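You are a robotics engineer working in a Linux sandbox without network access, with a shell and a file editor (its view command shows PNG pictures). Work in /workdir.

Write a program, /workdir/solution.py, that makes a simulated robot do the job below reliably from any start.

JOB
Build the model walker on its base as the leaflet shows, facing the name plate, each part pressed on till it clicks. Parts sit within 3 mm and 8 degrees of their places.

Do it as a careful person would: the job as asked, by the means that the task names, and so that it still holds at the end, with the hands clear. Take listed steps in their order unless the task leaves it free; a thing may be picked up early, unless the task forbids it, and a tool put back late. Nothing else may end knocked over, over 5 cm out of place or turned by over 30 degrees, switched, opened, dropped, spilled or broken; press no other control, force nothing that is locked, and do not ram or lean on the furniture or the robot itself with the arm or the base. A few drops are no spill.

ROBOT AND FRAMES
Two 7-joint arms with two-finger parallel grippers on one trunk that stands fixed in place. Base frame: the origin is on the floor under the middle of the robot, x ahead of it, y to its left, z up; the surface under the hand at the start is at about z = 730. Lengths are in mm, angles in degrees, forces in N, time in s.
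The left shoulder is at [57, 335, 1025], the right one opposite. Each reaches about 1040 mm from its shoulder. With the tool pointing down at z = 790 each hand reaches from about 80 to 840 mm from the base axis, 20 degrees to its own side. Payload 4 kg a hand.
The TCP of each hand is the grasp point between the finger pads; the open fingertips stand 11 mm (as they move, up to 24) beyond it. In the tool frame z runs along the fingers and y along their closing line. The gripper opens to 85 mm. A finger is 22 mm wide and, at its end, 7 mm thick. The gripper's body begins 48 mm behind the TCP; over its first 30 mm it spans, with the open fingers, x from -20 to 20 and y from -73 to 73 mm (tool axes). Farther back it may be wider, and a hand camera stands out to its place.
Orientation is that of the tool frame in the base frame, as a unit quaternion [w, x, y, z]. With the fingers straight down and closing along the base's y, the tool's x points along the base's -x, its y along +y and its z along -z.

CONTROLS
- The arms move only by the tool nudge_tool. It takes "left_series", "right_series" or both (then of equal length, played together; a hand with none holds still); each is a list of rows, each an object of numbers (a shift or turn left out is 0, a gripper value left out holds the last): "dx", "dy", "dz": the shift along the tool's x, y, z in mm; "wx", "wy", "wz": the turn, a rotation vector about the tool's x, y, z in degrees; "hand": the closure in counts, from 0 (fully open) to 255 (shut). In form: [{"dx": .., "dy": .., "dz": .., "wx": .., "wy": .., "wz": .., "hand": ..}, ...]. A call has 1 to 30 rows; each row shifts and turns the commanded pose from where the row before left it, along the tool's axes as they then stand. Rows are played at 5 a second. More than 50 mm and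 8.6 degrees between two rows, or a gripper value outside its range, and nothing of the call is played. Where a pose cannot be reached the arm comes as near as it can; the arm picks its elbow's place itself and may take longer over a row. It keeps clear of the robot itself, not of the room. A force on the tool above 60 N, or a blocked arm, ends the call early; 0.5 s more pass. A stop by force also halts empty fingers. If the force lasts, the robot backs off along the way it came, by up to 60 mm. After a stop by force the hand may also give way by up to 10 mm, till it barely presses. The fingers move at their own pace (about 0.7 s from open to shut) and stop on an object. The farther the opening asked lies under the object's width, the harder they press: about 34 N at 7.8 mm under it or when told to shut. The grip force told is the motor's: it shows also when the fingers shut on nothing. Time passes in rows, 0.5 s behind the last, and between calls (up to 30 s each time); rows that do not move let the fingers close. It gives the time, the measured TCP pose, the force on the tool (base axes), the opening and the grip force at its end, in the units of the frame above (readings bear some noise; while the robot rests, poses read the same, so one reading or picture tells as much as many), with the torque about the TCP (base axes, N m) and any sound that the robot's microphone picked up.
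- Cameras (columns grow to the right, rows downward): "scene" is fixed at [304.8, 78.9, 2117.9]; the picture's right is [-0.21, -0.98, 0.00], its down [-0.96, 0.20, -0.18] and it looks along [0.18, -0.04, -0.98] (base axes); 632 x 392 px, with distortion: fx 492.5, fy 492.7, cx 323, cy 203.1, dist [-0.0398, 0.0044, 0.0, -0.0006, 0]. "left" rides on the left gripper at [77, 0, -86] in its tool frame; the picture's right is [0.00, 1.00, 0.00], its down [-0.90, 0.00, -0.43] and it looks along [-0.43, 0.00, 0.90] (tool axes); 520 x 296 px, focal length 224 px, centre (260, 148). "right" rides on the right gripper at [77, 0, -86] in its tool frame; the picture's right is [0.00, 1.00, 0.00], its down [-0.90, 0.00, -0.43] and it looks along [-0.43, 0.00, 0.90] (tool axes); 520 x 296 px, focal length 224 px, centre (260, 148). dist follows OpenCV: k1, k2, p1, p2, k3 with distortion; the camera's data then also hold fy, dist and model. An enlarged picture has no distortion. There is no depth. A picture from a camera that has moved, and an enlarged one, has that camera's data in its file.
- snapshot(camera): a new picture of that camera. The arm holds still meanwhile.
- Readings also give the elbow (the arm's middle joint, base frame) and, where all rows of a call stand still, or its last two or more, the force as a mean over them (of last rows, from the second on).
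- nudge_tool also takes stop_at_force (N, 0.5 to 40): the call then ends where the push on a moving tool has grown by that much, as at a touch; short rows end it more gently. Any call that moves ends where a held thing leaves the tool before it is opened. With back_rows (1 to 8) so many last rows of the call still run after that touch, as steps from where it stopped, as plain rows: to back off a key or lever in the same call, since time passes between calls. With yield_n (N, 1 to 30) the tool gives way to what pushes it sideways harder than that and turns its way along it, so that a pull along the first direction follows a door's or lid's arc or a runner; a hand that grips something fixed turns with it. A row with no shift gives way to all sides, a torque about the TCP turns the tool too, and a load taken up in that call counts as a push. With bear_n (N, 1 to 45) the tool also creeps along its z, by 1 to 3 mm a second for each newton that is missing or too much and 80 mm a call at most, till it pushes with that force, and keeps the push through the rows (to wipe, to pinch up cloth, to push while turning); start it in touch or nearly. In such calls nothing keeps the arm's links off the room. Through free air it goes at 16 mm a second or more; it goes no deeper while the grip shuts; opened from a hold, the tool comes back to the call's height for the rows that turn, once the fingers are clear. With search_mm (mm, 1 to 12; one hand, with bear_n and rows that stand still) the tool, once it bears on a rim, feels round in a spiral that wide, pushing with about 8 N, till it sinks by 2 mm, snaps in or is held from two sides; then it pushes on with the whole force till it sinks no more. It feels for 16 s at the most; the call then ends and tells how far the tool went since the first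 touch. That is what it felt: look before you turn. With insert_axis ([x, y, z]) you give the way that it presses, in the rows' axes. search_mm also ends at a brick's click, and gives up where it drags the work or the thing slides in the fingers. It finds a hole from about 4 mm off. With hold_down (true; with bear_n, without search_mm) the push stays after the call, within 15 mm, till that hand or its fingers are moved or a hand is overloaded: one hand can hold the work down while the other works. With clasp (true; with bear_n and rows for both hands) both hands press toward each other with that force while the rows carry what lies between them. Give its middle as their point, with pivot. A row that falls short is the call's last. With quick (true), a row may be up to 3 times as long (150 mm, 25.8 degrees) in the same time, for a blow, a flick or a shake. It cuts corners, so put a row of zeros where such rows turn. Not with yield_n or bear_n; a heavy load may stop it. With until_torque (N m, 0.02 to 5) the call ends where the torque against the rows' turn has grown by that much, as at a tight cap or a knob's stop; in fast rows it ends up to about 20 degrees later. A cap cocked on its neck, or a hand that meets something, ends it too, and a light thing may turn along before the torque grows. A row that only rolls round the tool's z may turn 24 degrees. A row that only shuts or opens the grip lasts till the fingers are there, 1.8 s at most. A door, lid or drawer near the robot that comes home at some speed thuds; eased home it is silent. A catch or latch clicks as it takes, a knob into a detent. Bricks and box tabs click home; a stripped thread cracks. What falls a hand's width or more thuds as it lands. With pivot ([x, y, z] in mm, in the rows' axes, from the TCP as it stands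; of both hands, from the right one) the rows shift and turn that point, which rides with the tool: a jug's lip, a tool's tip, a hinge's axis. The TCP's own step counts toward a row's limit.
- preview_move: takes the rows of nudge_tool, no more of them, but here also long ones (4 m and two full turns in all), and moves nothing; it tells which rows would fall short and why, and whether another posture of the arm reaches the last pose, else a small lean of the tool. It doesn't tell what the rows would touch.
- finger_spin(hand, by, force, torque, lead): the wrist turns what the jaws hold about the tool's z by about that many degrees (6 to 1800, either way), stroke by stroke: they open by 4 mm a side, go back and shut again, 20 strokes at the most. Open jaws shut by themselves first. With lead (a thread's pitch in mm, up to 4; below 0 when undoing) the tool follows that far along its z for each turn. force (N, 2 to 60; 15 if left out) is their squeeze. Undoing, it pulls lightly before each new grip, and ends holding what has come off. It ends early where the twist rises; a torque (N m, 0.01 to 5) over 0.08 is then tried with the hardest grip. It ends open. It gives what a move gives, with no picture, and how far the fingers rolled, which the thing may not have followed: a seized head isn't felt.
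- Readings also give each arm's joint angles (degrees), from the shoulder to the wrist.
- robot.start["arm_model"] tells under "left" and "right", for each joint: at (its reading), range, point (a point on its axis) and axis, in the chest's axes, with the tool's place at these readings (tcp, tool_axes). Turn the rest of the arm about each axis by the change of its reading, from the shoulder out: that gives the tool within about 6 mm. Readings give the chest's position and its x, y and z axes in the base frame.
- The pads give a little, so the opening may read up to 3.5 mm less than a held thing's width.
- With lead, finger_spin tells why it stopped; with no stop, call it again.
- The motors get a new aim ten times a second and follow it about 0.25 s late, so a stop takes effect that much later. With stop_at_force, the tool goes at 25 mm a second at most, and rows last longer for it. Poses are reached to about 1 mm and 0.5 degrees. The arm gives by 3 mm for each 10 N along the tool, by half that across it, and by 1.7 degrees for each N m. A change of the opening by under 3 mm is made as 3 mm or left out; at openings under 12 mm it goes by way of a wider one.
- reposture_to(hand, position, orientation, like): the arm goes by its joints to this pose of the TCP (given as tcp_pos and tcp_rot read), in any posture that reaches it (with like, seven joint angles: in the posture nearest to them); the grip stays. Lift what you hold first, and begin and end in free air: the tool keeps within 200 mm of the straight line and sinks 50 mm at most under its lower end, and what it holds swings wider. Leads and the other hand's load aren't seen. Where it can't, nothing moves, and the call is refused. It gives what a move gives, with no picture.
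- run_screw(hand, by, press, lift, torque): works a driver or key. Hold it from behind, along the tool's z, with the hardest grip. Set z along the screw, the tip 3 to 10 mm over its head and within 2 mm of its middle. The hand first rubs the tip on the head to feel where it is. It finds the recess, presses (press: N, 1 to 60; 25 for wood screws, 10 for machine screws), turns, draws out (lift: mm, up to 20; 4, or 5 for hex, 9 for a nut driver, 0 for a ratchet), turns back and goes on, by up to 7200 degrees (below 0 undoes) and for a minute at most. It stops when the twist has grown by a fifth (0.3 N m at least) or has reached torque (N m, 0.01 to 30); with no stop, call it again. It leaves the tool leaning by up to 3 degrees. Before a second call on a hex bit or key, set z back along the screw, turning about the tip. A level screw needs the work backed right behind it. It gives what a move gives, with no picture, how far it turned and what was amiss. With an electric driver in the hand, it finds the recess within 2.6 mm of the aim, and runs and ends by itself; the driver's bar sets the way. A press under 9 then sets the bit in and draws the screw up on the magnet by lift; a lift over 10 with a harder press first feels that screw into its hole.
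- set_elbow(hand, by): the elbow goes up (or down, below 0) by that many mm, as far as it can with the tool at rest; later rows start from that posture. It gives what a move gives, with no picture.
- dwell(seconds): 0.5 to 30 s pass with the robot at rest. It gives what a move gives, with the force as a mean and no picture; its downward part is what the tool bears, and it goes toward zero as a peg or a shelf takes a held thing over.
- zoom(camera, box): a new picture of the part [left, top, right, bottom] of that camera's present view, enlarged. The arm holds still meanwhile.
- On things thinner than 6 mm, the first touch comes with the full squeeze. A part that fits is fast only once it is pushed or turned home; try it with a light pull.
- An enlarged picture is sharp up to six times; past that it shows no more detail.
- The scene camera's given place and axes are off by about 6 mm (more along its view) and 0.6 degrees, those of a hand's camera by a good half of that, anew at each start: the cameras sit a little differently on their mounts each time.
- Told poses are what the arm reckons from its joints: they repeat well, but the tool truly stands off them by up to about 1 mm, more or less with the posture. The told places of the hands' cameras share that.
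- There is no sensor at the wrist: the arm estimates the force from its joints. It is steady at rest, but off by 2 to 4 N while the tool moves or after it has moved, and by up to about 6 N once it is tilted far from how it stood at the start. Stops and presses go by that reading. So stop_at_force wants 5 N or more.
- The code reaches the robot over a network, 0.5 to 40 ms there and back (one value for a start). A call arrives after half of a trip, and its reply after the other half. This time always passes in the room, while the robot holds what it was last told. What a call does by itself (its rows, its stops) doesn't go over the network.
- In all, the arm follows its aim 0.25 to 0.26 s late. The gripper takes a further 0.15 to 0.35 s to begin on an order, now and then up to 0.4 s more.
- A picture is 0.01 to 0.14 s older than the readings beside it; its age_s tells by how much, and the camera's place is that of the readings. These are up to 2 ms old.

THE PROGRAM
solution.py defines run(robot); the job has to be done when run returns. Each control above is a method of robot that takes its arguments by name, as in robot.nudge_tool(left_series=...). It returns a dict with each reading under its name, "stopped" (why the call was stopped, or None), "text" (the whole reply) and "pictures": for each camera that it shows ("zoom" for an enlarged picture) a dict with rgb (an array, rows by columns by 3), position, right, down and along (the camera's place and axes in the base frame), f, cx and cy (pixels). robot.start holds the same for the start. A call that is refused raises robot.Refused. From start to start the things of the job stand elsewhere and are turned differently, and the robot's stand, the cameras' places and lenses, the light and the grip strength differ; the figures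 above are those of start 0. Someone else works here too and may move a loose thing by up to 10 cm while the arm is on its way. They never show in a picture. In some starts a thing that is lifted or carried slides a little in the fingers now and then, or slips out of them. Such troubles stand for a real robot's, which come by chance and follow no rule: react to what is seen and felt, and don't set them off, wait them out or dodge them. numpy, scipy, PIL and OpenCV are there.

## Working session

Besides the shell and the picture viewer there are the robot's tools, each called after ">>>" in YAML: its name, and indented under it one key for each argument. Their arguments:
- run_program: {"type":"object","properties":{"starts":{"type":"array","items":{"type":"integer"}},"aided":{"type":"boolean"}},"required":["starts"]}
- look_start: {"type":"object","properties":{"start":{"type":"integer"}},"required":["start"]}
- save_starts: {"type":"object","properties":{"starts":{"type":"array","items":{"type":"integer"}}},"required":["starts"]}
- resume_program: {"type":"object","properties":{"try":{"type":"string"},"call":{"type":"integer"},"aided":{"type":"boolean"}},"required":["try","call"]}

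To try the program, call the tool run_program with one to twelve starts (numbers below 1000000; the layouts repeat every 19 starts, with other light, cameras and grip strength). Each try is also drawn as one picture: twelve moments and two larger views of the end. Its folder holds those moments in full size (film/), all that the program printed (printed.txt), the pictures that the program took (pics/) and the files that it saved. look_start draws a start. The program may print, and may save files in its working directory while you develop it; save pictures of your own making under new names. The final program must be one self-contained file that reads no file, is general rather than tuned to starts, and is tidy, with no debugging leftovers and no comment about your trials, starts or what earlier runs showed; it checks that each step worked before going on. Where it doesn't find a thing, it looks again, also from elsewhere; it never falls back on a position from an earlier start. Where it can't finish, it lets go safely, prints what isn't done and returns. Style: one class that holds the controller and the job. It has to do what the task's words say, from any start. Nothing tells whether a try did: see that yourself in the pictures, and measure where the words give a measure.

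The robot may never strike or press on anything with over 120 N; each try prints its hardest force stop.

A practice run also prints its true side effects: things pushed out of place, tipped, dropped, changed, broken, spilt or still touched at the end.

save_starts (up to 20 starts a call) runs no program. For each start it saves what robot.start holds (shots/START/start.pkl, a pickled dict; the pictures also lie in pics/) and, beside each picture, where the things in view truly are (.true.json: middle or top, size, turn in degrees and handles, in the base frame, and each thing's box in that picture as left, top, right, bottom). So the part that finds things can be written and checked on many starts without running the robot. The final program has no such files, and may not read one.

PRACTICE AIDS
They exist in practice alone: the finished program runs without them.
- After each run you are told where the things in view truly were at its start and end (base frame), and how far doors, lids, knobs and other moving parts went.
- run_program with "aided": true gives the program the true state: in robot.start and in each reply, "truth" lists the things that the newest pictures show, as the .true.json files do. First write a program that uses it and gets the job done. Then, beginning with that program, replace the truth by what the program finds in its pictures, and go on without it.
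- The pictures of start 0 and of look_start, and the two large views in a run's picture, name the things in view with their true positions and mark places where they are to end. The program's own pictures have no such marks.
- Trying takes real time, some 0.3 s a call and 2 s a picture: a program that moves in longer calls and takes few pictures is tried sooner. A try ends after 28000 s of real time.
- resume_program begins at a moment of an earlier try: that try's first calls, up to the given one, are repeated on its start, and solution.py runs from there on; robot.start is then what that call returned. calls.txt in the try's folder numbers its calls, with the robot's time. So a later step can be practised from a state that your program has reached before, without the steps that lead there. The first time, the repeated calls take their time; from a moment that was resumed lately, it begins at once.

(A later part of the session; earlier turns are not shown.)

```bash
cd /workdir/dev; cat src/c_motion.py src/d_job.py
```

```text
# ---------------------------------------------------------------- hands, arms and the room

SIDE = {"left": 1, "right": -1}
SHOULDER, UPPER_ARM, FOREARM, WRIST = np.array([60.0, 330, 1025]), 421.0, 314.0, 310.0
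READY = np.array([-20.0, 24, -45, 95, 19, 69, 0])
PARKED = np.array([-60.0, 24, -55, 98, 21, 69, 100])
MAP_CORNER, MAP_SIZE = np.array([150, -700]), np.array([900, 1400])
LINE_OF_SIGHT = np.array([-0.62, 0, 0.785])
SLACK = 16.0


def fingertip(gap):
    """How far the fingertips stand beyond the TCP at this opening."""
    return np.sqrt(57.2 ** 2 - (gap / 2 - 5.4) ** 2) - 32.5


def finger_shape(gap):
    """The fingers and palm, as they hide things from the hand's camera."""
    tip, inner = fingertip(gap), gap / 2
    bodies = [box(FINGER, (-21, 21), (-30, 30), (-90, -47))]
    for side in (-1, 1):
        bodies += [box(FINGER, (-11.5, 11.5), (side * inner, side * (inner + 15)), (tip - 40, tip + 0.7)),
                   loft(FINGER, (tip - 38, 0, side * (inner + 15), 30, 35), (-85, 0, side * 40, 41, 72))]
    return Record(bodies=bodies)


def finger_points(width, gap):
    """Points round the room that the fingers take as they move between a thing's width and a wider gap."""
    points = []
    for back in np.r_[0, 0, 0, 0, 0, 3:39:3, 39:85:5]:
        half, outer = (11, 8) if back < 6 else (11, 15) if back < 39 else (15, 33) if back < 60 else (20, 40)
        ys = np.linspace(width / 2, gap / 2 + outer, 5 if back < 39 else 7)
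        points += [(x, side * y, fingertip(width) - back) for x in (-half, half) for side in (-1, 1) for y in ys]
    points += [(x, side * y, fingertip(width)) for x in (-6.6, -2.2, 2.2, 6.6) for side in (-1, 1)
               for y in np.linspace(width / 2, gap / 2 + 8, 5)]
    return np.unique(points, axis=0)


HAND_POINTS = skin_of([box(DARK, (-20, 20), (-74, 74), (-98, -62)), box(DARK, (-20, 20), (-22, 22), (-62, -48)),
                       box(DARK, (-60, 42), (-42, 42), (-145, -85)), box(DARK, (42, 100), (-16, 16), (-120, -82)),
                       box(DARK, (-48, 88), (-48, 48), (-180, -140)), box(DARK, (-48, 48), (-48, 48), (-360, -180))],
                      pitch=26)[0]


def chain_of(start, hand):
    """The arm's joints in the base frame, from the robot's own model of it."""
    model, chest = start["arm_model"][hand], frame(start["chest position"], np.transpose(start["chest axes"]))
    return Record(side=SIDE[hand], at=np.array(model["at"]), range=np.array(model["range"]),
                  points=apply(chest, model["point"]), axes=unit(model["axis"] @ chest[:3, :3].T),
                  tool=chest @ frame(model["tcp"], Rotation.from_matrix(np.transpose(model["tool_axes"])).as_matrix()))


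def posture(chain, joints):
    """The tool's pose at these joint angles, and a point on each joint and its axis."""
    turns = Rotation.from_rotvec(chain.axes * (joints - chain.at)[:, None], degrees=True).as_matrix()
    pose, points, axes = np.eye(4), np.empty((7, 3)), np.empty((7, 3))
    for i, (point, axis, rotation) in enumerate(zip(chain.points, chain.axes, turns)):
        points[i], axes[i] = pose[:3, :3] @ point + pose[:3, 3], pose[:3, :3] @ axis
        pose = pose @ frame(point - rotation @ point, rotation)
    return pose @ chain.tool, points, axes


def follow(chain, joints, poses, margin=4):
    """The joints after the arm has followed the poses by least motion, or None if it cannot do so with ease."""
    for goal in poses:
        before = joints
        for _ in range(6):
            tool, points, axes = posture(chain, joints)
            error = np.r_[(goal - tool)[:3, 3] / 300, Rotation.from_matrix(goal[:3, :3] @ tool[:3, :3].T).as_rotvec()]
            if norm(error) < 0.004:
                break
            jacobian = np.c_[np.cross(axes, tool[:3, 3] - points) / 300, axes].T
            joints = joints + np.degrees(jacobian.T @ np.linalg.solve(jacobian @ jacobian.T + 1e-5 * np.eye(6), error))
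        else:
            return None
        room = np.minimum(joints - chain.range[:, 0], chain.range[:, 1] - joints)
        elbow, wrist = points[3], points[5]
        if (room.min() < margin or room[3] < margin + 5 or abs(joints - before).max() > 28 or elbow[2] < TABLE + 260
                or wrist[0] < 170 or chain.side * wrist[1] < -330):
            return None
    return joints


def reach_cost(hand, tools, headroom):
    """How awkward the tool poses are for an arm that must also raise them by some headroom."""
    way = tools[:, :3, 2]
    wrist = tools[:, :3, 3] - WRIST * way + (0, 0, headroom)
    span = wrist - SHOULDER * (1, SIDE[hand], 1)
    length, ahead = norm(span, axis=1), unit(span)
    inward = np.minimum((FOREARM ** 2 - UPPER_ARM ** 2 + length ** 2) / (2 * length * FOREARM), 1)
    up = unit((0, 0, 1) - ahead * ahead[:, 2:])
    forearm = ahead * inward[:, None] - up * np.sqrt(np.maximum(1 - inward ** 2, 0))[:, None]
    bend = np.degrees(np.arccos(np.clip(dot(forearm, way), -1, 1)))
    cost = (np.maximum(length - 680, 0) / 35) ** 2 + (np.maximum(bend - 98, 0) / 12) ** 2
    cost += (np.maximum(400 - length, 0) / 80) ** 2 + (np.maximum(-SIDE[hand] * wrist[:, 1], 0) / 250) ** 2
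    fine = (length > 290) & (length < 730) & (bend < 114) & (wrist[:, 0] > 185) & (SIDE[hand] * wrist[:, 1] > -315)
    return np.where(fine, cost, np.inf)


def stamp(points, spread):
    """A height map, 1 mm to a cell, of the points, each widened by spread."""
    heights = np.full(MAP_SIZE, TABLE, np.float32)
    cells = np.clip(np.rint(points[:, :2] - MAP_CORNER).astype(int), 0, MAP_SIZE - 1)
    np.maximum.at(heights, tuple(cells.T), points[:, 2].astype(np.float32))
    return cv2.dilate(heights, cv2.getStructuringElement(cv2.MORPH_ELLIPSE, (2 * spread + 1,) * 2))


def clearance(heights, poses, points):
    """For each pose, how far the points that ride with it stay above a height map."""
    placed = apply(poses.astype(np.float32), points.astype(np.float32))
    cells = np.clip((placed[..., :2] - (MAP_CORNER - 0.5).astype(np.float32)).astype(int), 0, MAP_SIZE - 1)
    return (placed[..., 2] - heights[cells[..., 0], cells[..., 1]]).min(-1)


def surroundings(points, leaflet, spare):
    """A height map of what may stand round the kit: leaflets behind it and other work on both sides.

    Where nothing is known, things are taken to begin that spare distance from the kit's outermost points.
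    """
    xs, ys = [np.arange(size) + corner for size, corner in zip(MAP_SIZE, MAP_CORNER)]
    rim = points[ConvexHull(points[:, :2]).vertices]
    beside = abs(ys[:, None] - rim[:, 1])
    back = (rim[:, 0] + spare - 0.1 * beside).max(1)
    if leaflet:
        foot = np.maximum(leaflet.x + leaflet.slope * (ys - leaflet.span.mean()), (rim[:, 0] + 5 - beside / 2).max(1))
        back = np.where(abs(ys - leaflet.span.mean()) < np.ptp(leaflet.span) / 2 + 70, foot, back)
    aside = np.maximum(rim[:, 1].min() - ys, ys - rim[:, 1].max()) - spare
    return (TABLE + np.maximum(np.clip((xs[:, None] - back) * 2, 0, 290),
                               np.clip((aside - 20) * 1.2, 0, 125))).astype(np.float32)


def routes(start, goal, heights, points):
    """Ways from one tool pose to another that rise over all that is between, one for each sense of rolling."""
    lean = untwist(swing(start[:3, 2], goal[:3, 2]))
    least = untwist(inv(twist(lean) @ start) @ goal)[5]
    for roll in (least, least - 360 * np.sign(least)):
        count = int(max(norm((goal - start)[:3, 3]) / 28, np.hypot(norm(lean), roll) / 8)) + 2
        shares = np.linspace(0, 1, count)
        poses = np.array([twist(lean * share) @ start @ turn("z", roll * share) for share in shares])
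        poses[:, :3, 3] = start[:3, 3] + np.outer(shares, (goal - start)[:3, 3])
        needed = poses[:, 2, 3] + np.maximum(14 - clearance(heights, poses, points), 0)
        poses[:, 2, 3] = np.minimum(np.maximum.accumulate(needed), np.maximum.accumulate(needed[::-1])[::-1])
        stops = [start, *poses, goal]
        yield [pose for a, b in zip(stops, stops[1:]) if norm(a - b) > 1e-3 for pose in line(a, b, 45, 8.5)]


def grips_of(piece):
    """All sound ways to hold a part: the tool's pose in the part's frame, by direction and depth of reach."""
    grips = []
    sideways, deep = [a.ravel() for a in np.meshgrid(np.arange(-12, 12.1), np.r_[-5:12, 12:25:2])]
    for axis, middle, width in piece.pinches:
        for angle in range(0, 360, 15):
            axes = frame(middle) @ turn("z", 90 * (axis == "x")) @ turn("y", angle)
            x, y, z = apply(inv(axes), piece.shell).T
            on_face = abs(abs(y) - width / 2) < 0.35
            proud = abs(y) > width / 2 + 0.45
            under = (abs(x[on_face] - sideways[:, None]) < 11) & (z[on_face] < deep[:, None])
            area = np.minimum((under & (y[on_face] > 0)).sum(1), (under & (y[on_face] < 0)).sum(1))
            blocked = ((abs(x[proud] - sideways[:, None]) < 12) & (z[proud] < deep[:, None] + 1)).any(1)
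            depth = deep - z[abs(x) < 35].min()
            good = np.nonzero((area > 25) & ~blocked & (depth < 58))[0]
            if len(good):
                tools = np.array([axes @ shift(sideways[i], 0, deep[i] - fingertip(width)) for i in good])
                cost = 60 / np.minimum(area[good], 300) + (sideways[good] / 14) ** 2 + (deep[good] / 40) ** 2
                grips.append(Record(tools=tools, costs=cost, depths=depth[good], width=width))
    return grips


# ---------------------------------------------------------------- the job

class WalkerBuilder:
    """Finds the kit's parts and presses them together. A step that goes wrong raises RuntimeError."""

    def __init__(self, robot):
        self.robot, self.reading = robot, robot.start
        self.parts = kit()
        self.built = ["base"]
        self.shapes = {"walker": joined([self.parts["base"]]), **self.parts}
        self.poses = {}
        self.chains = {hand: chain_of(robot.start, hand) for hand in HANDS}
        self.aims = {hand: self.tool(hand) for hand in HANDS}
        self.cameras = {name: Record(first=picture, gains=white_balance(picture["rgb"]), correction=np.eye(4))
                        for name, picture in robot.start["pictures"].items()}
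        for hand in HANDS:
            self.cameras[hand].mount = inv(self.tool(hand)) @ camera_pose(self.cameras[hand].first)
        self.hand = None
        self.held = None
        self.clicks = 0
        self.pops = 0
        self.last_seen = {}
        self.bad_grips = []
        self.rooms = self.bounds = None
        self.bold = False

    def say(self, text):
        print(f"{self.reading['time_s']:6.1f} s  {text}")

    # ------------------------------------------------------------ moving

    def tool(self, hand=None):
        w, *xyz = self.reading[f"{hand or self.hand}_tcp_rot"]
        return frame(self.reading[f"{hand or self.hand}_tcp_pos"], Rotation.from_quat([*xyz, w]).as_matrix())

    def joints(self, hand=None):
        return np.array(self.reading[f"{hand or self.hand}_joint angles"])

    def gap(self):
        return self.reading[f"{self.hand}_finger_gap"]

    def lift_force(self):
        return self.reading[f"{self.hand}_wrist_force"][2]

    def rows(self, poses):
        steps = [untwist(inv(a) @ b) for a, b in zip([self.aims[self.hand], *poses], poses)]
        return [dict(zip(("dx", "dy", "dz", "wx", "wy", "wz"), map(float, step))) for step in steps]

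    def nudge(self, rows, **options):
        self.reading = self.robot.nudge_tool(**{f"{self.hand}_series": rows}, **options)
        self.clicks += "snap" in self.reading.get("heard", "")
        self.pops += "pop" in self.reading.get("heard", "")
        if self.reading.get("heard", "snap") != "snap": self.say(f"heard {self.reading['heard']!r}")  #DEV
        if self.reading["stopped"]:
            self.aims[self.hand] = self.tool()
        if self.held and self.gap() < 0.5 * self.held.width:
            name, self.held = self.held.name, None
            self.lose(name, self.tool()[:3, 3])
            raise RuntimeError(f"the {name} slipped out of the fingers")
        return self.reading["stopped"]

    def play(self, poses, **options):
        """Take the working hand through the poses."""
        for first in range(0, len(poses), 30):
            batch = poses[first:first + 30]
            stopped = self.nudge(self.rows(batch), **options)
            if stopped:
                raise RuntimeError(f"the move was {stopped}")
            self.aims[self.hand] = batch[-1]

    def slide(self, goal, stride=20.0, **options):
        self.play(line(self.aims[self.hand], goal, stride), **options)

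    def steer(self, goal):
        """Go to a near pose in free air, and learn how far pushing has made the robot's aim drift."""
        self.slide(goal)
        self.aims[self.hand] = goal @ twist(0.6 * np.clip(untwist(inv(goal) @ self.tool()), -3, 3))

    def set_gap(self, gap):
        self.nudge([{"hand": int(np.clip((85.2 - gap) * 3, 0, 255))}])

    def reachable(self, poses):
        """Ask the robot whether the hand could go through the poses."""
        poses = poses[::-1][::len(poses) // 30 + 1][::-1]
        try:
            reply = self.robot.preview_move(**{f"{self.hand}_series": self.rows(poses)})
        except self.robot.Refused:
            return True
        return "fall short" not in reply["text"]

    @staticmethod
    def ways(chain, joints, start, goal, ground, fingers, load=np.zeros((0, 3))):
        """The routes between two tool poses that an arm can follow, each with the joints at its end."""
        for poses in routes(start, goal, ground.wide, np.vstack([HAND_POINTS, fingers[::2], load])):
            after = follow(chain, joints, poses)
            if after is not None:
                yield poses, after

    def travel(self, goal):
        """Bring the working hand, with what it holds, over all things to a pose; tell whether there was a way."""
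        load = apply(inv(self.held.tool), self.parts[self.held.name].shell[::12]) if self.held else np.zeros((0, 3))
        ground, start = self.ground(self.held.name if self.held else None), self.aims[self.hand]
        fingers = finger_points(self.gap(), self.gap())
        choices = [poses for poses, _ in
                   self.ways(self.chains[self.hand], self.joints(), start, goal, ground, fingers, load)]
        if self.held and not choices:
            choices = routes(start, goal, ground.wide, np.vstack([HAND_POINTS, fingers[::2], load]))
        for poses in choices:
            if not poses or self.reachable(poses):
                self.play(poses)
                if apart(self.tool(), goal)[0] > 8:
                    self.aims[self.hand] = self.tool()
                    raise RuntimeError("the hand fell short of its pose")
                return True
        return False

    def rise(self):
        """Draw the working hand up and toward its shoulder, well over all things on the table."""
        self.aims[self.hand] = now = self.tool()
        if now[2, 3] < TABLE + 250:
< truncated lines 289-402 >
... patches:
                    if name not in self.poses and (area > 6000) == (name == "base"):
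                        found = search(views, piece, piece.rests[:1] if laid_out else piece.rests, spot, 14)
                        offers += [(score, name, pose) for score, pose in found[:1] if score > 0.72]
            for _, name, pose in sorted(offers, key=lambda offer: (offer[1] == "head", -offer[0])):
                spot = apply(pose, self.parts[name].centre)
                gaps = [norm((apply(at, shape.shell) - spot)[:, :2], axis=1).min() for shape, at in self.others(name)]
                if name not in self.poses and min(gaps, default=np.inf) > 6:
                    self.poses[name] = pose
        if "base" not in self.poses:
            raise RuntimeError("the base is not to be seen")
        self.poses["walker"] = self.poses.pop("base")
        self.mark_room(views)
        return views

    def mark_room(self, views):
        """Map what stands round the kit, once cautiously and once boldly."""
        points = np.vstack([apply(pose, shape.corners) for shape, pose in self.others(None)])
        leaflet = leaflet_foot(views, self.others(None))
        self.say(f"leaflet {leaflet}")  #DEV
        self.rooms = [surroundings(points, leaflet, spare) for spare in (5, 50)]
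        self.bounds = points.min(0)[:2], points.max(0)[:2]

    def find_anywhere(self, views, name, low, high):
        """The best fit of a thing that may lie any way up between two corners, on the table or on the base."""
        shape, found = self.shapes[name], []
        masked = [without(view, self.others(name)) for view in views]
        for spot, area in blobs(masked, low, high, (0, 1, 0, 0) if name == "walker" else (1, 0, 1, 1)):
            places = [(TABLE, ON_TABLE)]
            if name != "walker" and norm(spot - self.poses["walker"][:2, 3]) < 85:
                places += [(TABLE + 7, ANYHOW), (TABLE + 14, ANYHOW)]
            for floor, spread in places:
                found += [(score, guess, spread)
                          for score, guess in search(masked, shape, shape.rests, spot, 12 + np.sqrt(area) / 3, floor)]
        results = [Record(score=0.0)]
        for _, guess, spread in sorted(found, key=lambda item: -item[0])[:16]:
            spot = apply(guess, shape.centre)
            view = min(views, key=lambda view: abs(project(view, spot) / view.size - 0.5).max())
            results.append(self.judge(view, name, guess, spread))
        return max(results, key=lambda result: result.score)

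    def relocate(self, name, spot):
        """Find a thing that is no longer where it was: from the hand over that spot, else from the scene camera."""
        self.say(f"looking for the {name}")
        best, spot = Record(score=0.0), np.r_[spot[:2], TABLE]
        for goal in self.viewpoints(spot, 170):
            if best.score < SURE and self.travel(goal):
                self.robot.dwell(seconds=1)
                result = self.find_anywhere([self.look(spot[None], 130)], name, spot[:2] - 170, spot[:2] + 170)
                best = max(best, result, key=lambda result: result.score)
                self.say(f"  from the hand: {result.score:.2f}")  #DEV
        if best.score < LIKELY:
            hand = self.hand
            self.use(None)
            self.use(hand)
            low, high = self.bounds[0] - 130, self.bounds[1] + 130
            result = self.find_anywhere(self.overview(low, high), name, low, high)
            best = max(best, result, key=lambda result: result.score)
            self.say(f"  from the scene: {result.score:.2f}")  #DEV
        if best.score < 0.7:
            raise RuntimeError(f"the {name} is nowhere to be seen")
        self.poses[name] = best.pose
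        self.say(f"  the {name} is at {apply(best.pose, self.shapes[name].centre).round()} up {best.pose[2, :3].round(2)}")  #DEV

    def viewpoints(self, target, distance, lean=None):
        """Tool poses that aim the working hand at a point from its shoulder's side, rolled to four sides."""
        toward = SHOULDER[:2] * (1, SIDE[self.hand]) - target[:2]
        lean = np.clip((norm(toward) - 480) / 9, 0, 32) if lean is None else lean
        heading = np.degrees(np.arctan2(toward[1], toward[0]))
        return [frame(target) @ turn("z", heading) @ turn("y", lean - 180) @ shift(z=-distance) @ turn("z", roll)
                for roll in (180, 90, 0, -90)]

    def calibrate(self):
        """Measure the base from several sides, and with it how the working hand's camera sits and sees colours."""
        camera, base, views = self.cameras[self.hand], self.shapes["walker"], []
        self.set_gap(85)
        self.assume(READY)
        for goal in self.viewpoints(apply(self.poses["walker"], (0, 0, 14)), 105):
            if not self.travel(goal):
                continue
            if not views:
                camera.gains = white_balance(self.look().picture["rgb"])
            view = self.look(apply(self.poses["walker"], base.corners), 12 if views else 30)
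            result = self.find_near(view, "walker", 12 if views else 36)
            if result.score < 0.9:
                raise RuntimeError("the base is not where it was seen")
            self.poses["walker"] = result.pose
            views.append(view)
        if len(views) < 3:
            raise RuntimeError("the base cannot be seen from enough sides")
        pose = shift(*self.poses["walker"][:2, 3], TABLE) @ turn("z", untwist(self.poses["walker"])[5])
        pose, agree = fit(views, base, pose, (20, 20, 0.05, 0.05, 0.05, 20), reaches=(9, 5, 3, 1.5, 1),
                          mount=(4, 4, 4, 0.5, 0.5, 0.5))
        camera.correction = inv(camera_pose(views[0].picture)) @ views[0].pose
        self.poses["walker"] = pose
        soil = sample(views[0].rgb, project(views[0], apply(pose, level_grid((-36, -36), (25, 25), 14, 3))))
        soil = np.median(soil, (0, 1))
        camera.gains[1] *= 1 + np.clip((hue_of(soil) - SOIL_HUE) * (soil[0] - soil[2]) / soil[1], -0.05, 0.05)
        self.say(f"{self.hand} camera is off by {untwist(camera.correction).round(1)}, edges agree {agree:.2f}")  #DEV
        if agree < 0.35:
            camera.correction = np.eye(4)
            raise RuntimeError("the views of the base do not agree")

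    # ------------------------------------------------------------ planning

    def ground(self, without):
        """Height maps of all but one thing: a close one for the fingers and a wide one for the rest of the hand."""
        walker = apply(self.poses["walker"], self.shapes["walker"].shell)
        loose = [apply(pose, self.shapes[name].shell) for name, pose in self.poses.items()
                 if name not in ("walker", without)]
        close = np.max([self.rooms[self.bold], stamp(walker, 2),
                        stamp(np.vstack([walker[:1], *loose]), 2 if self.bold else 5)], 0)
        return Record(close=close, wide=cv2.dilate(close, np.ones((19, 19))))

    def free_spots(self, piece, ground):
        """Up to two places among the parts where one can be set down."""
        free = np.zeros(MAP_SIZE, np.uint8)
        (x0, y0), (x1, y1) = [(corner - MAP_CORNER).astype(int) for corner in self.bounds]
        free[x0:x1, y0:y1] = 1
        inside = cv2.distanceTransform(free, cv2.DIST_L2, 5)
        clear = cv2.distanceTransform((ground.close < TABLE + 1).astype(np.uint8), cv2.DIST_L2, 5)
        xs, ys = np.indices(MAP_SIZE) + MAP_CORNER[:, None, None]
        worth = np.minimum(clear, 90) - 0.1 * abs(xs - 540) - 0.04 * abs(ys)
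        worth[(inside < piece.radius) | (clear < piece.radius + 5)] = -np.inf
        spots = []
        while len(spots) < 2 and np.isfinite(worth.max()):
            spots.append(np.unravel_index(worth.argmax(), worth.shape) + MAP_CORNER)
            worth[np.hypot(xs - spots[-1][0], ys - spots[-1][1]) < 130] = -np.inf
        return spots

    @staticmethod
    def useful_grips(piece, stances, slack):
        """Of each direction of reach, the best grips that leave the fingers room in two of the stances."""
        grips = []
        for family in grips_of(piece):
            gap = min(family.width + slack, 85)
            fingers = finger_points(family.width, gap)
            costs = []
            for pose, heights in stances:
                tools = pose @ family.tools
                if tools[0, 2, 2] < -0.3:
                    room = clearance(heights, tools, fingers)
                    costs.append(np.where(room > 1.5, family.costs + (np.maximum(4 - room, 0) / 4) ** 2, np.inf))
            pairs = [a + b for i, a in enumerate(costs) for b in costs[i:]]
            for i in {pair.argmin() for pair in pairs if np.isfinite(pair.min())}:
                grips += [Record(tool=family.tools[i] @ turn("z", roll), cost=family.costs[i], width=family.width,
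                                 gap=gap, fingers=fingers, standoff=family.depths[i] + 18) for roll in (0, 180)]
        return grips

    @staticmethod
    def place_costs(pose, grips, ground, seated):
        """For each hand and grip, how awkward it is to hold the part at this pose."""
        tools = pose @ np.array([grip.tool for grip in grips])
        lean = np.degrees(np.arccos(np.clip(-tools[:, 2, 2], -1, 1)))
        gaze = np.degrees(np.arccos(np.clip(-tools[:, 2, :3] @ LINE_OF_SIGHT, -1, 1)))
        cost = (lean / 30) ** 2 + (gaze / 42) ** 4 if seated else (lean / 60) ** 2 + (gaze / 75) ** 4
        cost += np.array([grip.cost for grip in grips]) * (2 if seated else 0.5)
        costs = np.array([cost + reach_cost(hand, tools, 40 if seated else 25) for hand in HANDS])
        costs[:, lean > 72] = np.inf
        live = np.nonzero(np.isfinite(costs).any(0))[0]
        for i, room in zip(live, clearance(ground.wide, tools[live], HAND_POINTS)):
            if room < 8 or clearance(ground.close, tools[i], grips[i].fingers) < 1.4:
                costs[:, i] = np.inf
        return costs

    def waiting_pose(self, name, target, seated):
        """Where a carried part stops to be looked at, before it goes down to the target."""
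        return shift(z=10) @ (target @ self.parts[name].hover if seated else shift(z=8) @ target)

    def rehearse(self, name, move, joints, start, ground, crowded):
        """Whether an arm that starts so can fetch the part, bring it to the move's target and draw back."""
        chain, grip = self.chains[move.hand], move.grip
        grasp, release = move.source @ grip.tool, move.target @ grip.tool
        approach, retreat = [pose @ shift(z=-grip.standoff) for pose in (grasp, release)]
        waiting = self.waiting_pose(name, move.target, move.seated) @ grip.tool
        if clearance(ground.close, np.array(line(grasp, approach, 6) + line(release, retreat, 6)), grip.fingers).min() < 1:
            return False
        load = apply(inv(grip.tool), self.parts[name].shell[::12])
        for _, joints in self.ways(chain, joints, start, approach, crowded, grip.fingers):
            joints = follow(chain, joints, [grasp])
            if joints is not None:
                for _, joints in self.ways(chain, joints, grasp, waiting, ground, grip.fingers, load):
                    if follow(chain, joints, [shift(z=-6) @ release, release, retreat]) is not None:
                        return True
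        return False

    def plan(self, name):
        """The next move for a part, with as wide margins as allow one."""
        for self.bold, any_rest in ((False, False), (False, True), (True, False), (True, True)):
            moves = self.cheapest_moves(name, any_rest)
            if moves:
                moves[0].chain = moves  #DEV
                return moves[0]
        raise RuntimeError(f"there is no way to bring the {name} to its seat")

    def cheapest_moves(self, name, any_rest):
        """The cheapest chain of moves that takes a part to its seat, or None. Between moves it rests on the table."""
        piece, ground, crowded = self.parts[name], self.ground(name), self.ground(None)
        now, seat = self.poses[name], self.poses["walker"] @ piece.seat
        nearest = [max(piece.rests, key=lambda rest: rest[2, :3] @ up) for up in (now[2, :3], (0, 0, 1))]
        rests = [rest for rest in piece.rests if any(rest is other for other in nearest)
                 or any_rest and abs(rest[2, :3]).max() > 0.94]
        flat = np.full(MAP_SIZE, TABLE, np.float32)
        stances = [(now, ground.close), (seat, ground.close), *[(shift(500, 0, TABLE) @ rest, flat) for rest in rests]]
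        grips = self.useful_grips(piece, stances, SLACK / 2 if self.bold else SLACK)
        for grip in grips:
            grip.cost += sum(1.5 for other, tool in self.bad_grips if other == name and apart(tool, grip.tool)[1] < 8)
        places = [now, *[shift(*spot, TABLE) @ turn("z", yaw) @ rest for spot in self.free_spots(piece, ground)
                         for rest in rests for yaw in range(0, 360, 60 if any_rest else 30)], seat]
        costs = np.array([self.place_costs(pose, grips, ground, pose is seat) for pose in places], np.float32)
        turns = np.array([[apart(a, b)[1] for b in places] for a in places], np.float32)
        fares = 3 + turns / 300 + np.diag(np.full(len(places), np.inf))
        totals = costs[:, None] + costs[None] + fares[..., None, None].astype(np.float32)
        totals[0] += 0.6 * np.array([hand != self.hand for hand in HANDS])[:, None]
        tried = {}
        for _ in range(60):
            edges = totals.min((2, 3))
            remaining = np.r_[np.full(len(places) - 1, np.inf), 0]
            for _ in range(4):
                remaining[1:-1] = (edges + remaining).min(1)[1:-1]
            if not np.isfinite((edges[0] + remaining).min()):
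                break
            at, moves = 0, []
            while at < len(places) - 1:
                to = (edges[at] + remaining).argmin()
                arm_number, grip_number = np.unravel_index(totals[at, to].argmin(), totals.shape[2:])
                key = at, to, arm_number, grip_number
                move = Record(hand=HANDS[arm_number], grip=grips[grip_number], source=places[at], target=places[to],
                              seated=places[to] is seat, afresh=False)
                if key not in tried:
                    move.afresh = at > 0 or not self.rehearse(name, move, self.joints(move.hand),
                                                              self.aims[move.hand], ground, crowded)
                    tried[key] = move
                    if move.afresh and not self.rehearse(name, move, READY, posture(self.chains[move.hand], READY)[0],
                                                         ground, crowded):
                        totals[key] = np.inf
                        totals[at, :, arm_number, grip_number] += 0.5
                        totals[:, to, arm_number, grip_number] += 0.5
                        break
                moves.append(tried[key])
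                at = to
            else:
                return moves
        return None
```

```bash
cd /workdir/dev; cat src/e_exec.py; cat mk.sh rec.py
```

```text
    # ------------------------------------------------------------ handling

    def settle(self, goal, point, **options):
        """Go straight to a pose, then take out what the arm's friction has left of the way at a point of the tool."""
        self.slide(goal, **options)
        for _ in range(2):
            miss = apply(goal, point) - apply(self.tool(), point)
            if norm(miss) > 0.8:
                self.play([shift(*np.clip(0.8 * miss, -2, 2)) @ self.aims[self.hand]])

    def has_room(self, name, goal, width):
        """Whether the working hand has room round a part at this tool pose."""
        ground = self.ground(name)
        return (clearance(ground.close, goal, finger_points(width, min(width + 8, 85))) > -0.5
                and clearance(ground.wide, goal, HAND_POINTS) > 0)

    def check_place(self, target):
        """Make sure that the held part, as it now sits in the fingers, can be brought to the target."""
        held = self.held
        distance, angle = apart(held.planned, held.tool)
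        if (distance > 2.5 or angle > 4) and not self.has_room(held.name, target @ held.tool, held.width):
            raise RuntimeError(f"the {held.name} has shifted too far in the fingers")
        if not self.reachable(line(self.aims[self.hand], shift(z=-4) @ target @ held.tool)):
            raise RuntimeError(f"the arm does not reach the place for the {held.name}")

    def fetch(self, name, move):
        """Take a part; tell whether it still lay as the move supposes."""
        piece, grip = self.parts[name], move.grip
        self.use(move.hand)
        if move.afresh:
            self.assume(READY)
        self.go(move.source @ grip.tool @ shift(z=-grip.standoff - 10))
        self.set_gap(grip.gap)
        for glance in range(5):
            before, radius = self.poses[name], 9 if glance else 24
            result = self.find_near(self.look(apply(before, piece.corners), radius), name, radius)
            self.say(f"  sight {result.score:.2f} moved {np.round(apart(before, result.pose, piece.centre), 1)}")  #DEV
            if result.score < LIKELY:
                self.lose(name, apply(before, piece.centre))
                return False
            level = self.levelled(name, result.pose)
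            self.poses[name] = pose = result.pose if level is None else level
            distance, angle = apart(move.source, pose, piece.centre)
            if distance > 20 or angle > 15 or not self.has_room(name, pose @ grip.tool, grip.width):
                return False
            if glance and max(apart(before, pose, piece.centre)) < 1.8:
                break
            self.slide(pose @ grip.tool @ shift(z=6 - grip.standoff))
        else:
            return False
        if not self.reachable(line(self.aims[self.hand], pose @ grip.tool)):
            return False
        self.settle(pose @ grip.tool, (0, 0, fingertip(grip.width)), stride=6, stop_at_force=9)
        off = untwist(inv(pose @ grip.tool) @ self.tool())
        self.set_gap(0)
        self.say(f"  gap {self.gap()} of {grip.width}, force {self.reading[self.hand + '_gripper_force']} off {off.round(1)}")  #DEV
        if abs(self.gap() - grip.width) > 4:
            self.set_gap(grip.gap)
            raise RuntimeError(f"the fingers did not close on the {name}")
        self.held = Record(name=name, width=grip.width, standoff=grip.standoff, planned=grip.tool,
                           tool=grip.tool @ twist(off * (1, 0, 1, 0, 1, 0)))
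        return True

    def held_pose(self):
        return self.tool() @ inv(self.held.tool)

    def carry(self, target, seated):
        if not self.travel(self.waiting_pose(self.held.name, target, seated) @ self.held.tool):
            raise RuntimeError(f"there is no way to carry the {self.held.name}")

    def let_go(self):
        held, self.held = self.held, None
        self.set_gap(held.width + (8 if self.bold else 12))
        self.slide(self.aims[self.hand] @ shift(z=-held.standoff), 15)

    def see_held(self, view):
        """Measure how the part sits between the fingers. It counts as having slid only where that fits clearly better."""
        held, piece = self.held, self.parts[self.held.name]
        guess, pinch = view.tool @ inv(held.tool), view.tool @ shift(z=fingertip(held.width) - 8)

        def slid(x, z, angle):
            return pinch @ shift(x, 0, z) @ turn("y", angle) @ inv(pinch) @ guess

        def best_of(poses):
            return max((self.judge(view, held.name, pose, IN_FINGERS, view.tool) for pose in poses),
                       key=lambda result: result.score)

        fast = self.judge(view, held.name, guess, HELD_FAST, sight_axes(view, apply(guess, piece.centre)))
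        loose = best_of(slid(0, 0, angle) for angle in (-8, -4, 0, 4, 8))
        if loose.score < SURE + 0.1:
            poses = [slid(x, z, angle) for x in (-7, 0, 7) for z in (-7, 0, 7) for angle in range(-42, 43, 6)]
            poses.sort(key=lambda pose: -overlap(view, piece, pose, self.others(held.name)))
            loose = best_of([loose.pose, *poses[:5]])
        result = loose if loose.score > fast.score + 0.05 else fast
        self.say(f"  held {fast.score:.2f} {loose.score:.2f} changed {untwist(inv(held.tool) @ inv(result.pose) @ view.tool).round(1)}")  #DEV
        if result.score < 0.8:
            raise RuntimeError(f"the {held.name} cannot be made out between the fingers")
        held.tool = inv(result.pose) @ view.tool

    def see_play(self, view, name, point):
        """How far a point of a mounted part lies off its place on the walker, by the play in the joints."""
        piece, walker = self.parts[name], self.poses["walker"]
        others = [(self.parts[other], walker @ self.parts[other].seat) for other in self.built if other != name]
        due = walker @ piece.seat
        pose, agree = fit([view], piece, due, IN_JOINT, sight_axes(view, apply(due, piece.centre)),
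                          others + self.others("walker"), (3, 2, 1))
        return (apply(pose, point) - apply(due, point)) * (agree > 0.5)

    def see_joint(self):
        """Measure the held part and its seat in one picture, so that the camera's own error drops out."""
        piece, walker = self.parts[self.held.name], self.poses["walker"]
        around = [apply(walker @ self.parts[name].seat, self.parts[name].corners)
                  for name in piece.parents + piece.beside]
        view = self.look(np.vstack([apply(self.held_pose(), piece.corners), *around]), 8)
        self.see_held(view)
        level = self.levelled("walker", walker)
        result = self.judge(view, "walker", walker if level is None else level, ON_TABLE)
        if result.score < SURE:
            result = max(result, self.find_near(view, "walker", 20), key=lambda result: result.score)
        self.say(f"  walker {result.score:.2f} changed {untwist(inv(walker) @ result.pose).round(1)}")  #DEV
        if result.score < LIKELY:
            self.relocate("walker", walker[:3, 3])
            raise RuntimeError("the walker was not where it had stood")
        self.poses["walker"] = result.pose
        play = [self.see_play(view, name, (inv(self.parts[name].seat) @ piece.seat)[:3, 3])
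                for name in piece.parents if name != "base"]
        self.say(f"  play {np.round(play, 1).tolist()}")  #DEV
        return shift(*np.mean(play or [np.zeros(3)], 0)) @ result.pose @ piece.seat

    def set_down(self, target):
        """Stand the held part on the table at the target."""
        held, piece = self.held, self.parts[self.held.name]
        self.carry(target, False)
        self.see_held(self.look(apply(self.held_pose(), piece.corners), 14))
        self.check_place(target)
        self.slide(shift(z=4) @ target @ held.tool, 8, stop_at_force=9)
        foot = apply(inv(target @ held.tool), (*apply(target, piece.centre)[:2], TABLE))
        self.settle(shift(z=-0.3) @ target @ held.tool, foot, stride=2)
        self.poses[held.name] = target
        self.let_go()

    def lower(self, depth):
        """Sink till the hand or what it holds touches something."""
        start = self.aims[self.hand]
        self.nudge(self.rows(line(start, shift(z=-depth) @ start, max(3, depth / 29))), stop_at_force=5)
        self.aims[self.hand] = self.tool()

    def put_aside(self):
        """Set the held part down on a free spot, whichever way up the grip allows."""
        held, piece = self.held, self.parts[self.held.name]
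        ground, now = self.ground(held.name), self.held_pose()
        grip = Record(tool=held.tool, cost=0, fingers=finger_points(held.width, min(held.width + 12, 85)))
        spots = self.free_spots(piece, ground)
        places = [shift(*spot, TABLE) @ turn("z", yaw) @ rest for spot in spots
                  for rest in piece.rests if abs(rest[2, :3]).max() > 0.94 for yaw in range(0, 360, 45)]
        costs = [self.place_costs(shift(z=1.5) @ place, [grip], ground, False)[HANDS.index(self.hand), 0]
                 + apart(place, now)[1] / 90 - place[2, 2] for place in places]
        for i in np.argsort(costs)[:12]:
            if np.isfinite(costs[i]) and self.travel(shift(z=20) @ places[i] @ held.tool):
                break
        else:
            if spots:
                self.travel(shift(*(spots[0] - apply(now, piece.centre)[:2])) @ self.tool())
        self.lower(apply(self.held_pose(), piece.corners)[:, 2].min() - TABLE + 5)
        self.poses[held.name] = self.held_pose()
        self.let_go()

    # ------------------------------------------------------------ pressing

    def push(self, piece, height):
        """Press straight down from this height over the seat, ease off, and tell what stopped the part."""
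        clicks, pops, resting = self.clicks, self.pops, self.lift_force()
        heights, floor, outcome = [np.inf, np.inf, np.inf, height], self.tool()[2, 3] - height, None
        trace = ""  #DEV
        while outcome is None:
            near_limit = self.lift_force() - resting > piece.most - 3
            self.play([shift(z=-1 if near_limit else -2) @ self.aims[self.hand]])
            heights.append(self.tool()[2, 3] - floor)
            trace += f" {heights[-1]:.1f}/{self.lift_force() - resting:.0f}"  #DEV
            if self.pops > pops:
                outcome = "pop"
            elif self.clicks > clicks:
                outcome = "click"
            elif heights[-1] > piece.peg_height - 3.5 and heights[-4] - heights[-1] < 0.8:
                outcome = "tip"
            elif self.lift_force() - resting > piece.most or heights[-1] < -4 or len(heights) > 32:
                outcome = "jam"
        self.say(f"  push{trace} {outcome}")  #DEV
        self.slide(shift(z=0.5) @ self.tool(), 6)
        return outcome

    def press(self, seat):
        """Push the held part onto its peg. Where it lands on the tip, it is lifted and tried on the next likeliest spot."""
        piece = self.parts[self.held.name]
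        spots = level_grid((-4, -4), (17, 17), 0, 0.5).reshape(-1, 3)
        belief, catches = np.exp(-dot(spots, spots) / 4), norm(spots[:, None] - spots, axis=2) < 1.2
        for attempt in range(9):
            if attempt:
                self.steer(shift(z=3) @ self.tool())
            aside = spots[(catches @ belief).argmax()]
            for height in piece.peg_height + np.array([3.2, 2.2, 1.2]):
                self.steer(shift(*aside[:2], height) @ seat @ self.held.tool)
            air = (self.held_pose() - seat)[:3, 3]  #DEV
            outcome = self.push(piece, (self.held_pose() - seat)[2, 3])
            landed = (self.held_pose() - seat)[:3, 3] * (1, 1, 0)
            self.say(f"  aside {aside[:2]} air {air.round(1)} landed {landed[:2].round(1)}")  #DEV
            if outcome != "tip":
                break
            belief = belief * np.where(norm(spots - landed, axis=1) < 1.2, 0.15, 1)
        return outcome

    def tamp(self, name):
        """Push with the shut fingertips on top of a part that stands on its peg; tell whether it clicked home."""
        piece = self.parts[name]
        crown, ground = apply(self.poses["walker"] @ piece.seat, piece.crown), self.ground(None)
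        self.set_gap(0)
        for lean in (0, 12, 24):
            for goal in self.viewpoints(crown, fingertip(0), lean):
                if clearance(ground.wide, goal, HAND_POINTS) > 3 and self.travel(shift(z=18) @ goal):
                    outcome = self.push(piece, 18)
                    self.slide(shift(z=25) @ self.aims[self.hand])
                    return outcome == "click"
        return False

    def mount(self, name):
        """Press the held part onto the walker."""
        held, piece = self.held, self.parts[name]
        for _ in range(4):
            expected = self.poses["walker"] @ piece.seat
            self.carry(expected, True)
            seat = self.see_joint()
            if apart(seat, expected)[0] > 8:
                continue
            self.check_place(seat)
            self.slide(seat @ piece.hover @ held.tool, 10, stop_at_force=9)
            self.slide(shift(z=piece.peg_height + 4.5) @ seat @ held.tool, 5)
            outcome = self.press(self.see_joint())
            if outcome == "click":
                self.let_go()
                return
            if outcome == "jam":
                before, seat = held.tool, self.see_joint()
                off = untwist(inv(seat) @ self.held_pose())
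                self.say(f"  no click, off {off.round(1)}")  #DEV
                if norm(off[:2]) < 2 and off[2] < piece.peg_height - 3 and max(apart(before, held.tool)) > 2.5:
                    self.poses[name] = self.held_pose()
                    self.let_go()
                    if not self.tamp(name):
                        raise RuntimeError(f"the {name} stands on its peg but does not click")
                    return
            self.slide(shift(z=piece.peg_height + 7) @ self.aims[self.hand], 4)
            self.slide(self.waiting_pose(name, seat, True) @ held.tool, 8)
            if outcome == "pop":
                break
        raise RuntimeError(f"the {name} does not go onto its peg")

    # ------------------------------------------------------------ the whole job

    def prepare(self):
        """Clear the scene camera's view, find the kit and calibrate the hands' cameras on the base."""
        for hand in HANDS:
            self.hand = hand
            self.use(None)
        scene = self.cameras["scene"]
        scene.correction = np.eye(4)
        views = self.survey()
        seen = self.poses["walker"][:2, 3]
        first = apply(self.poses.get("bent leg", np.eye(4)), self.parts["bent leg"].centre)
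        for hand in sorted(HANDS, key=lambda hand: SIDE[hand] * first[1]):
            self.use(hand)
            self.calibrate()
        error = shift(*(self.poses["walker"][:2, 3] - seen))
        self.say(f"scene error {error[:2, 3].round(1)} found {list(self.poses)}")  #DEV
        scene.correction = inv(camera_pose(scene.first)) @ error @ camera_pose(scene.first)
        for view in views:
            view.pose = error @ view.pose
        self.poses = {name: pose if name == "walker" else error @ pose for name, pose in self.poses.items()}
        self.mark_room(views)

    def advance(self, name):
        """Make one move that brings a part nearer to its seat, or onto it."""
        if name not in self.poses:
            self.relocate(name, self.last_seen.get(name, np.mean(self.bounds, 0)))
        move = self.plan(name)
        self.say(f"{name}{'!' * self.bold}: " + ", ".join(f"{m.hand} {np.degrees(np.arccos(-(m.source @ m.grip.tool)[2, 2] * .9999)):.0f}>{np.degrees(np.arccos(-(m.target @ m.grip.tool)[2, 2] * .9999)):.0f} w{m.grip.width}" for m in move.chain))  #DEV
        self.bad_grips.append((name, move.grip.tool))
        if not self.fetch(name, move):
            if apart(self.poses.get(name, np.eye(4)), move.source)[0] > 3:
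                self.bad_grips.pop()
            return
        if move.seated:
            self.mount(name)
            self.poses.pop(name)
            self.built.append(name)
            self.shapes["walker"] = joined([self.parts[other] for other in self.built])
            self.say(f"the {name} has clicked home")
        else:
            self.set_down(move.target)
        self.bad_grips.pop()

    def free_hand(self):
        """After a mishap: put down what the hand holds, or draw it back from what it may touch."""
        if self.held:
            self.put_aside()
        elif self.hand and self.tool()[2, 3] < TABLE + 200:
            self.aims[self.hand] = self.tool()
            self.slide(self.tool() @ shift(z=-30), 15)

    def attempt(self, step, *arguments):
        """Run a step and tell whether it went through; if not, free the hand for the next try."""
        try:
            step(*arguments)
            return True
        except (RuntimeError, self.robot.Refused) as mishap:
            self.say(f"trouble: {mishap}")
        for _ in range(2):
            try:
                self.free_hand()
                break
            except (RuntimeError, self.robot.Refused) as mishap:
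                self.say(f"trouble: {mishap}")
        return False

    def build(self):
        if any(self.attempt(self.prepare) for _ in range(4)):
            for name in list(self.parts)[1:]:
                for _ in range(14):
                    if name not in self.built:
                        self.attempt(self.advance, name)
                if name not in self.built:
                    break
        self.attempt(self.use, None)
        missing = [name for name in self.parts if name not in self.built]
        self.say(f"not done: {', '.join(missing)}" if missing else "the walker is built")


def run(robot):
    WalkerBuilder(robot).build()
#!/bin/sh
cd /workdir/dev
if [ "$1" = final ]; then cat src/[a-z]_*.py | grep -v '#DEV$' > ../solution.py; else cat src/[a-z]_*.py rec.py > ../solution.py; fi
python3 -m py_compile ../solution.py; rm -rf ../__pycache__; wc -l ../solution.py


import pickle as _pickle, traceback as _tb, time as _time
class _Rec:
    def __init__(s,r): s.r=r; s.start=r.start; s.Refused=r.Refused; s.f=open('log.pkl','wb'); _pickle.dump(r.start,s.f)
    def __getattr__(s,n):
        def call(**k):
            try: o=getattr(s.r,n)(**k)
            except s.Refused as e:
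                _pickle.dump((n,k,str(e)),s.f); s.f.flush(); raise
            _pickle.dump((n,k,o),s.f); s.f.flush(); return o
        return call
def _say(self,text):
    t=f"{self.reading['time_s']:6.1f} s  {text}"
    open('say.txt','a').write(t+'\n')
    if str(text).startswith(('trouble','not done','the walker is','heard','looking')): print(t[:110])
WalkerBuilder.say=_say
_run=run
def run(robot):
    try: _run(_Rec(robot))
    except Exception: print(_tb.format_exc()[-900:])
_TN=dict(zip(['model base','bent model leg','straight model leg','model hip block','model torso','claw arm','lamp arm','model head'],['base','bent leg','straight leg','hip','torso','claw arm','lamp arm','head']))
def _errors(things):
    K=kit(); T={_TN[t['name']]:t for t in things if t['name'] in _TN}; o=''
    if 'base' not in T: return 'no base'
    B=shift(*T['base']['centre'][:2],730)@turn('z',T['base']['yaw'])
    for n in list(K)[1:]:
        if n in T:
            V=np.vstack([b.corners for b in K[n].bodies]); e=apply(inv(B),T[n]['centre'])-apply(K[n].seat,(V.min(0)+V.max(0))/2)
            o+=f" {n[:4]} {e[0]:.1f},{e[1]:.1f},{e[2]:.1f}/{(T[n]['yaw']-T['base']['yaw']+180)%360-180:.0f}/{T[n]['tilt']:.0f}"
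    return o
_run2=run
def run(robot):
    _run2(robot)
    if 'truth' in robot.start:
        t=robot.snapshot(camera='scene')['truth']; e=_errors(t if isinstance(t,list) else t['things']); print(e); open('say.txt','a').write('ERR'+e+'\n')
```

```bash
cd /workdir/dev; sed -n 112,240p src/d_job.py; ls; ls ../runs
```

```text
                    self.aims[self.hand] = self.tool()
                    raise RuntimeError("the hand fell short of its pose")
                return True
        return False

    def rise(self):
        """Draw the working hand up and toward its shoulder, well over all things on the table."""
        self.aims[self.hand] = now = self.tool()
        if now[2, 3] < TABLE + 250:
            back = unit(SHOULDER[:2] * (1, SIDE[self.hand]) - now[:2, 3]) * np.clip(now[0, 3] - 450, 0, 120)
            goal = shift(*back, TABLE + 265 - now[2, 3]) @ now
            if not self.travel(goal):
                self.slide(shift(z=TABLE + 215 - now[2, 3]) @ now, 40)
                self.slide(goal, 40)

    def assume(self, joints):
        """Raise the working hand and put its arm into a known posture."""
        self.rise()
        pose = posture(self.chains[self.hand], joints)[0]
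        *xyz, w = Rotation.from_matrix(pose[:3, :3]).as_quat().tolist()
        try:
            self.reading = self.robot.reposture_to(hand=self.hand, position=pose[:3, 3].tolist(),
                                                   orientation=[w, *xyz], like=joints.tolist())
        except self.robot.Refused as refusal:
            raise RuntimeError(f"the arm cannot change its posture: {refusal}") from refusal
        self.aims[self.hand] = self.tool() if self.reading["stopped"] else pose

    def use(self, hand):
        """Make this the working hand, or none; the one that worked till now is parked."""
        if self.hand not in (None, hand):
            self.assume(np.r_[PARKED[:6], np.clip(self.joints()[6], -120, 120)])
        self.hand = hand

    def go(self, goal):
        """Bring the empty working hand to a pose, if need be by way of its ready posture."""
        if not self.travel(goal):
            self.assume(READY)
            if not self.travel(goal):
                raise RuntimeError("the hand finds no way to its pose")

    # ------------------------------------------------------------ looking

    def zoom(self, name, low, high):
        camera = self.cameras[name]
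        size = np.array(camera.first["rgb"].shape[1::-1])
        half = size * np.clip(((high - low) / size).max(), 1 / 6, 1) / 2
        middle = np.clip((low + high) / 2, half, size - half)
        reply = self.robot.zoom(camera=name, box=np.rint(np.r_[middle - half, middle + half]).astype(int).tolist())
        return reply["pictures"]["zoom"]

    def pixels_of(self, name, pose, points):
        first = self.cameras[name].first
        return project(Record(pose=pose, f=first["f"], middle=np.array([first["cx"], first["cy"]])), points)

    def look(self, points=None, margin=10.0):
        """A view from the working hand: of the room round the points, or else as wide as it can be."""
        camera = self.cameras[self.hand]
        if points is None:
            picture = self.robot.snapshot(camera=self.hand)["pictures"][self.hand]
        else:
            around = (points[:, None] + margin * np.r_[np.eye(3), -np.eye(3)]).reshape(-1, 3)
            pixels = self.pixels_of(self.hand, self.tool() @ camera.mount, around)
            picture = self.zoom(self.hand, pixels.min(0), pixels.max(0))
        view = develop(picture, camera)
        view.picture, view.tool = picture, camera_pose(picture) @ inv(camera.mount)
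        view.hiding = [(finger_shape(self.gap()), view.tool)]
        return view

    def overview(self, low, high):
        """Enlarged views from the scene camera that cover the table between two corners."""
        camera = self.cameras["scene"]
        size = np.array(camera.first["rgb"].shape[1::-1])
        table = level_grid(low, ((high - low) / 10).astype(int) + 1, TABLE + 15, 10).reshape(-1, 3)
        pixels = np.clip(self.pixels_of("scene", camera_pose(camera.first) @ camera.correction, table), 0, size - 1)
        tile, corner = size / 3, pixels.min(0)
        tiles = np.unique(((pixels - corner) // (tile - 4)), axis=0) * (tile - 4) + corner - 2
        return [develop(self.zoom("scene", at, at + tile), camera) for at in tiles]

    def others(self, name):
        """Shape and pose of every known thing but one."""
        poses = {**self.poses, self.held.name: self.held_pose()} if self.held else self.poses
        return [(self.shapes[other], pose) for other, pose in poses.items() if other != name]

    def lose(self, name, spot):
        self.poses.pop(name, None)
        self.last_seen[name] = spot

    def judge(self, view, name, pose, spread, axes=np.eye(4), others=None, reaches=(4, 2, 1)):
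        """Fit a thing to a view: its pose, and a score that is over 1 where colours and edges agree with it."""
        others = self.others(name) if others is None else others
        pose, agree = fit([view], self.shapes[name], pose, spread, axes, others, reaches)
        return Record(pose=pose, score=overlap(view, self.shapes[name], pose, others) + 0.6 * agree)

    def levelled(self, name, pose):
        """The pose laid exactly on the table, or None if it is no way for the thing to lie there."""
        shape = self.shapes[name]
        rest = max(shape.rests, key=lambda rest: rest[2, :3] @ pose[2, :3])
        turned = pose[:3, :3] @ rest[:3, :3].T
        yaw = np.degrees(np.arctan2(turned[1, 0] - turned[0, 1], turned[0, 0] + turned[1, 1]))
        level = turn("z", yaw) @ rest
        level = shift(*(apply(pose, shape.centre) - apply(level, shape.centre))[:2], TABLE) @ level
        distance, angle = apart(level, pose, shape.centre)
        return level if distance < 3 and angle < 5 else None

    def find_near(self, view, name, radius):
        """The best fit of a thing that lies as it was last seen, but may be shifted and turned on the table."""
        shape, level = self.shapes[name], self.levelled(name, self.poses[name])
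        pose, spread = (self.poses[name], ANYHOW) if level is None else (level, ON_TABLE)
        spot = apply(pose, shape.centre)[:2]
        found = search([view], shape, [shift(*-spot, -TABLE) @ pose], spot, radius)
        guesses = [pose] + [guess for score, guess in found[:4] if score > found[0][0] - 0.15]
        return max((self.judge(view, name, guess, spread) for guess in guesses), key=lambda result: result.score)

    def survey(self):
        """Find the base, the parts and the leaflet in the scene camera's pictures."""
        low, high = np.array([330.0, -420]), np.array([880.0, 420])
        views = self.overview(low, high + (100, 0))
        patches = blobs(views, low, high, (1, 1, 1, 0))
        self.poses = {}
        for laid_out in (True, False):
            offers = []
            for name, piece in self.parts.items():
                for spot, area in patches:
                    if name not in self.poses and (area > 6000) == (name == "base"):
                        found = search(views, piece, piece.rests[:1] if laid_out else piece.rests, spot, 14)
                        offers += [(score, name, pose) for score, pose in found[:1] if score > 0.72]
            for _, name, pose in sorted(offers, key=lambda offer: (offer[1] == "head", -offer[0])):
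                spot = apply(pose, self.parts[name].centre)
                gaps = [norm((apply(at, shape.shell) - spot)[:, :2], axis=1).min() for shape, at in self.others(name)]
a0.txt
a1.txt
an1.py
an2.py
an3.py
an4.py
an5.py
an6.py
an7.py
c1.txt
cad.py
cadstate.pkl
calls.py
carrydbg.py
common.py
drift.py
e1.py
e2.py
e3.py
e4.py
e5.py
e6.py
e7.py
evol.py
fitcad.py
g1.pkl
g1.txt
g2.pkl
g3.pkl
g4.pkl
gather.py
kin0.py
lib0.py
mk.sh
mont.py
o.png
p1.txt
p2.txt
pdbg.py
plantest.py
probe_peck.py
probe_pop.py
pv.py
rec.py
replay.py
src
src_v1
src_v2
t1.py
t2.py
tr.py
vis0.py
002_start0
003_start0
004_start0
005_start3
006_start3
007_start3
008_start3
009_start3
010_start19
010_start20
010_start21
010_start22
010_start23
010_start24
010_start25
010_start26
010_start27
010_start28
011_start2
012_start2
013_start2
014_start2
015_start1
015_start2
015_start3
015_start4
016_start3
016_start5
016_start6
016_start7
017_start3
018_start10
018_start11
018_start12
018_start13
018_start8
018_start9
```

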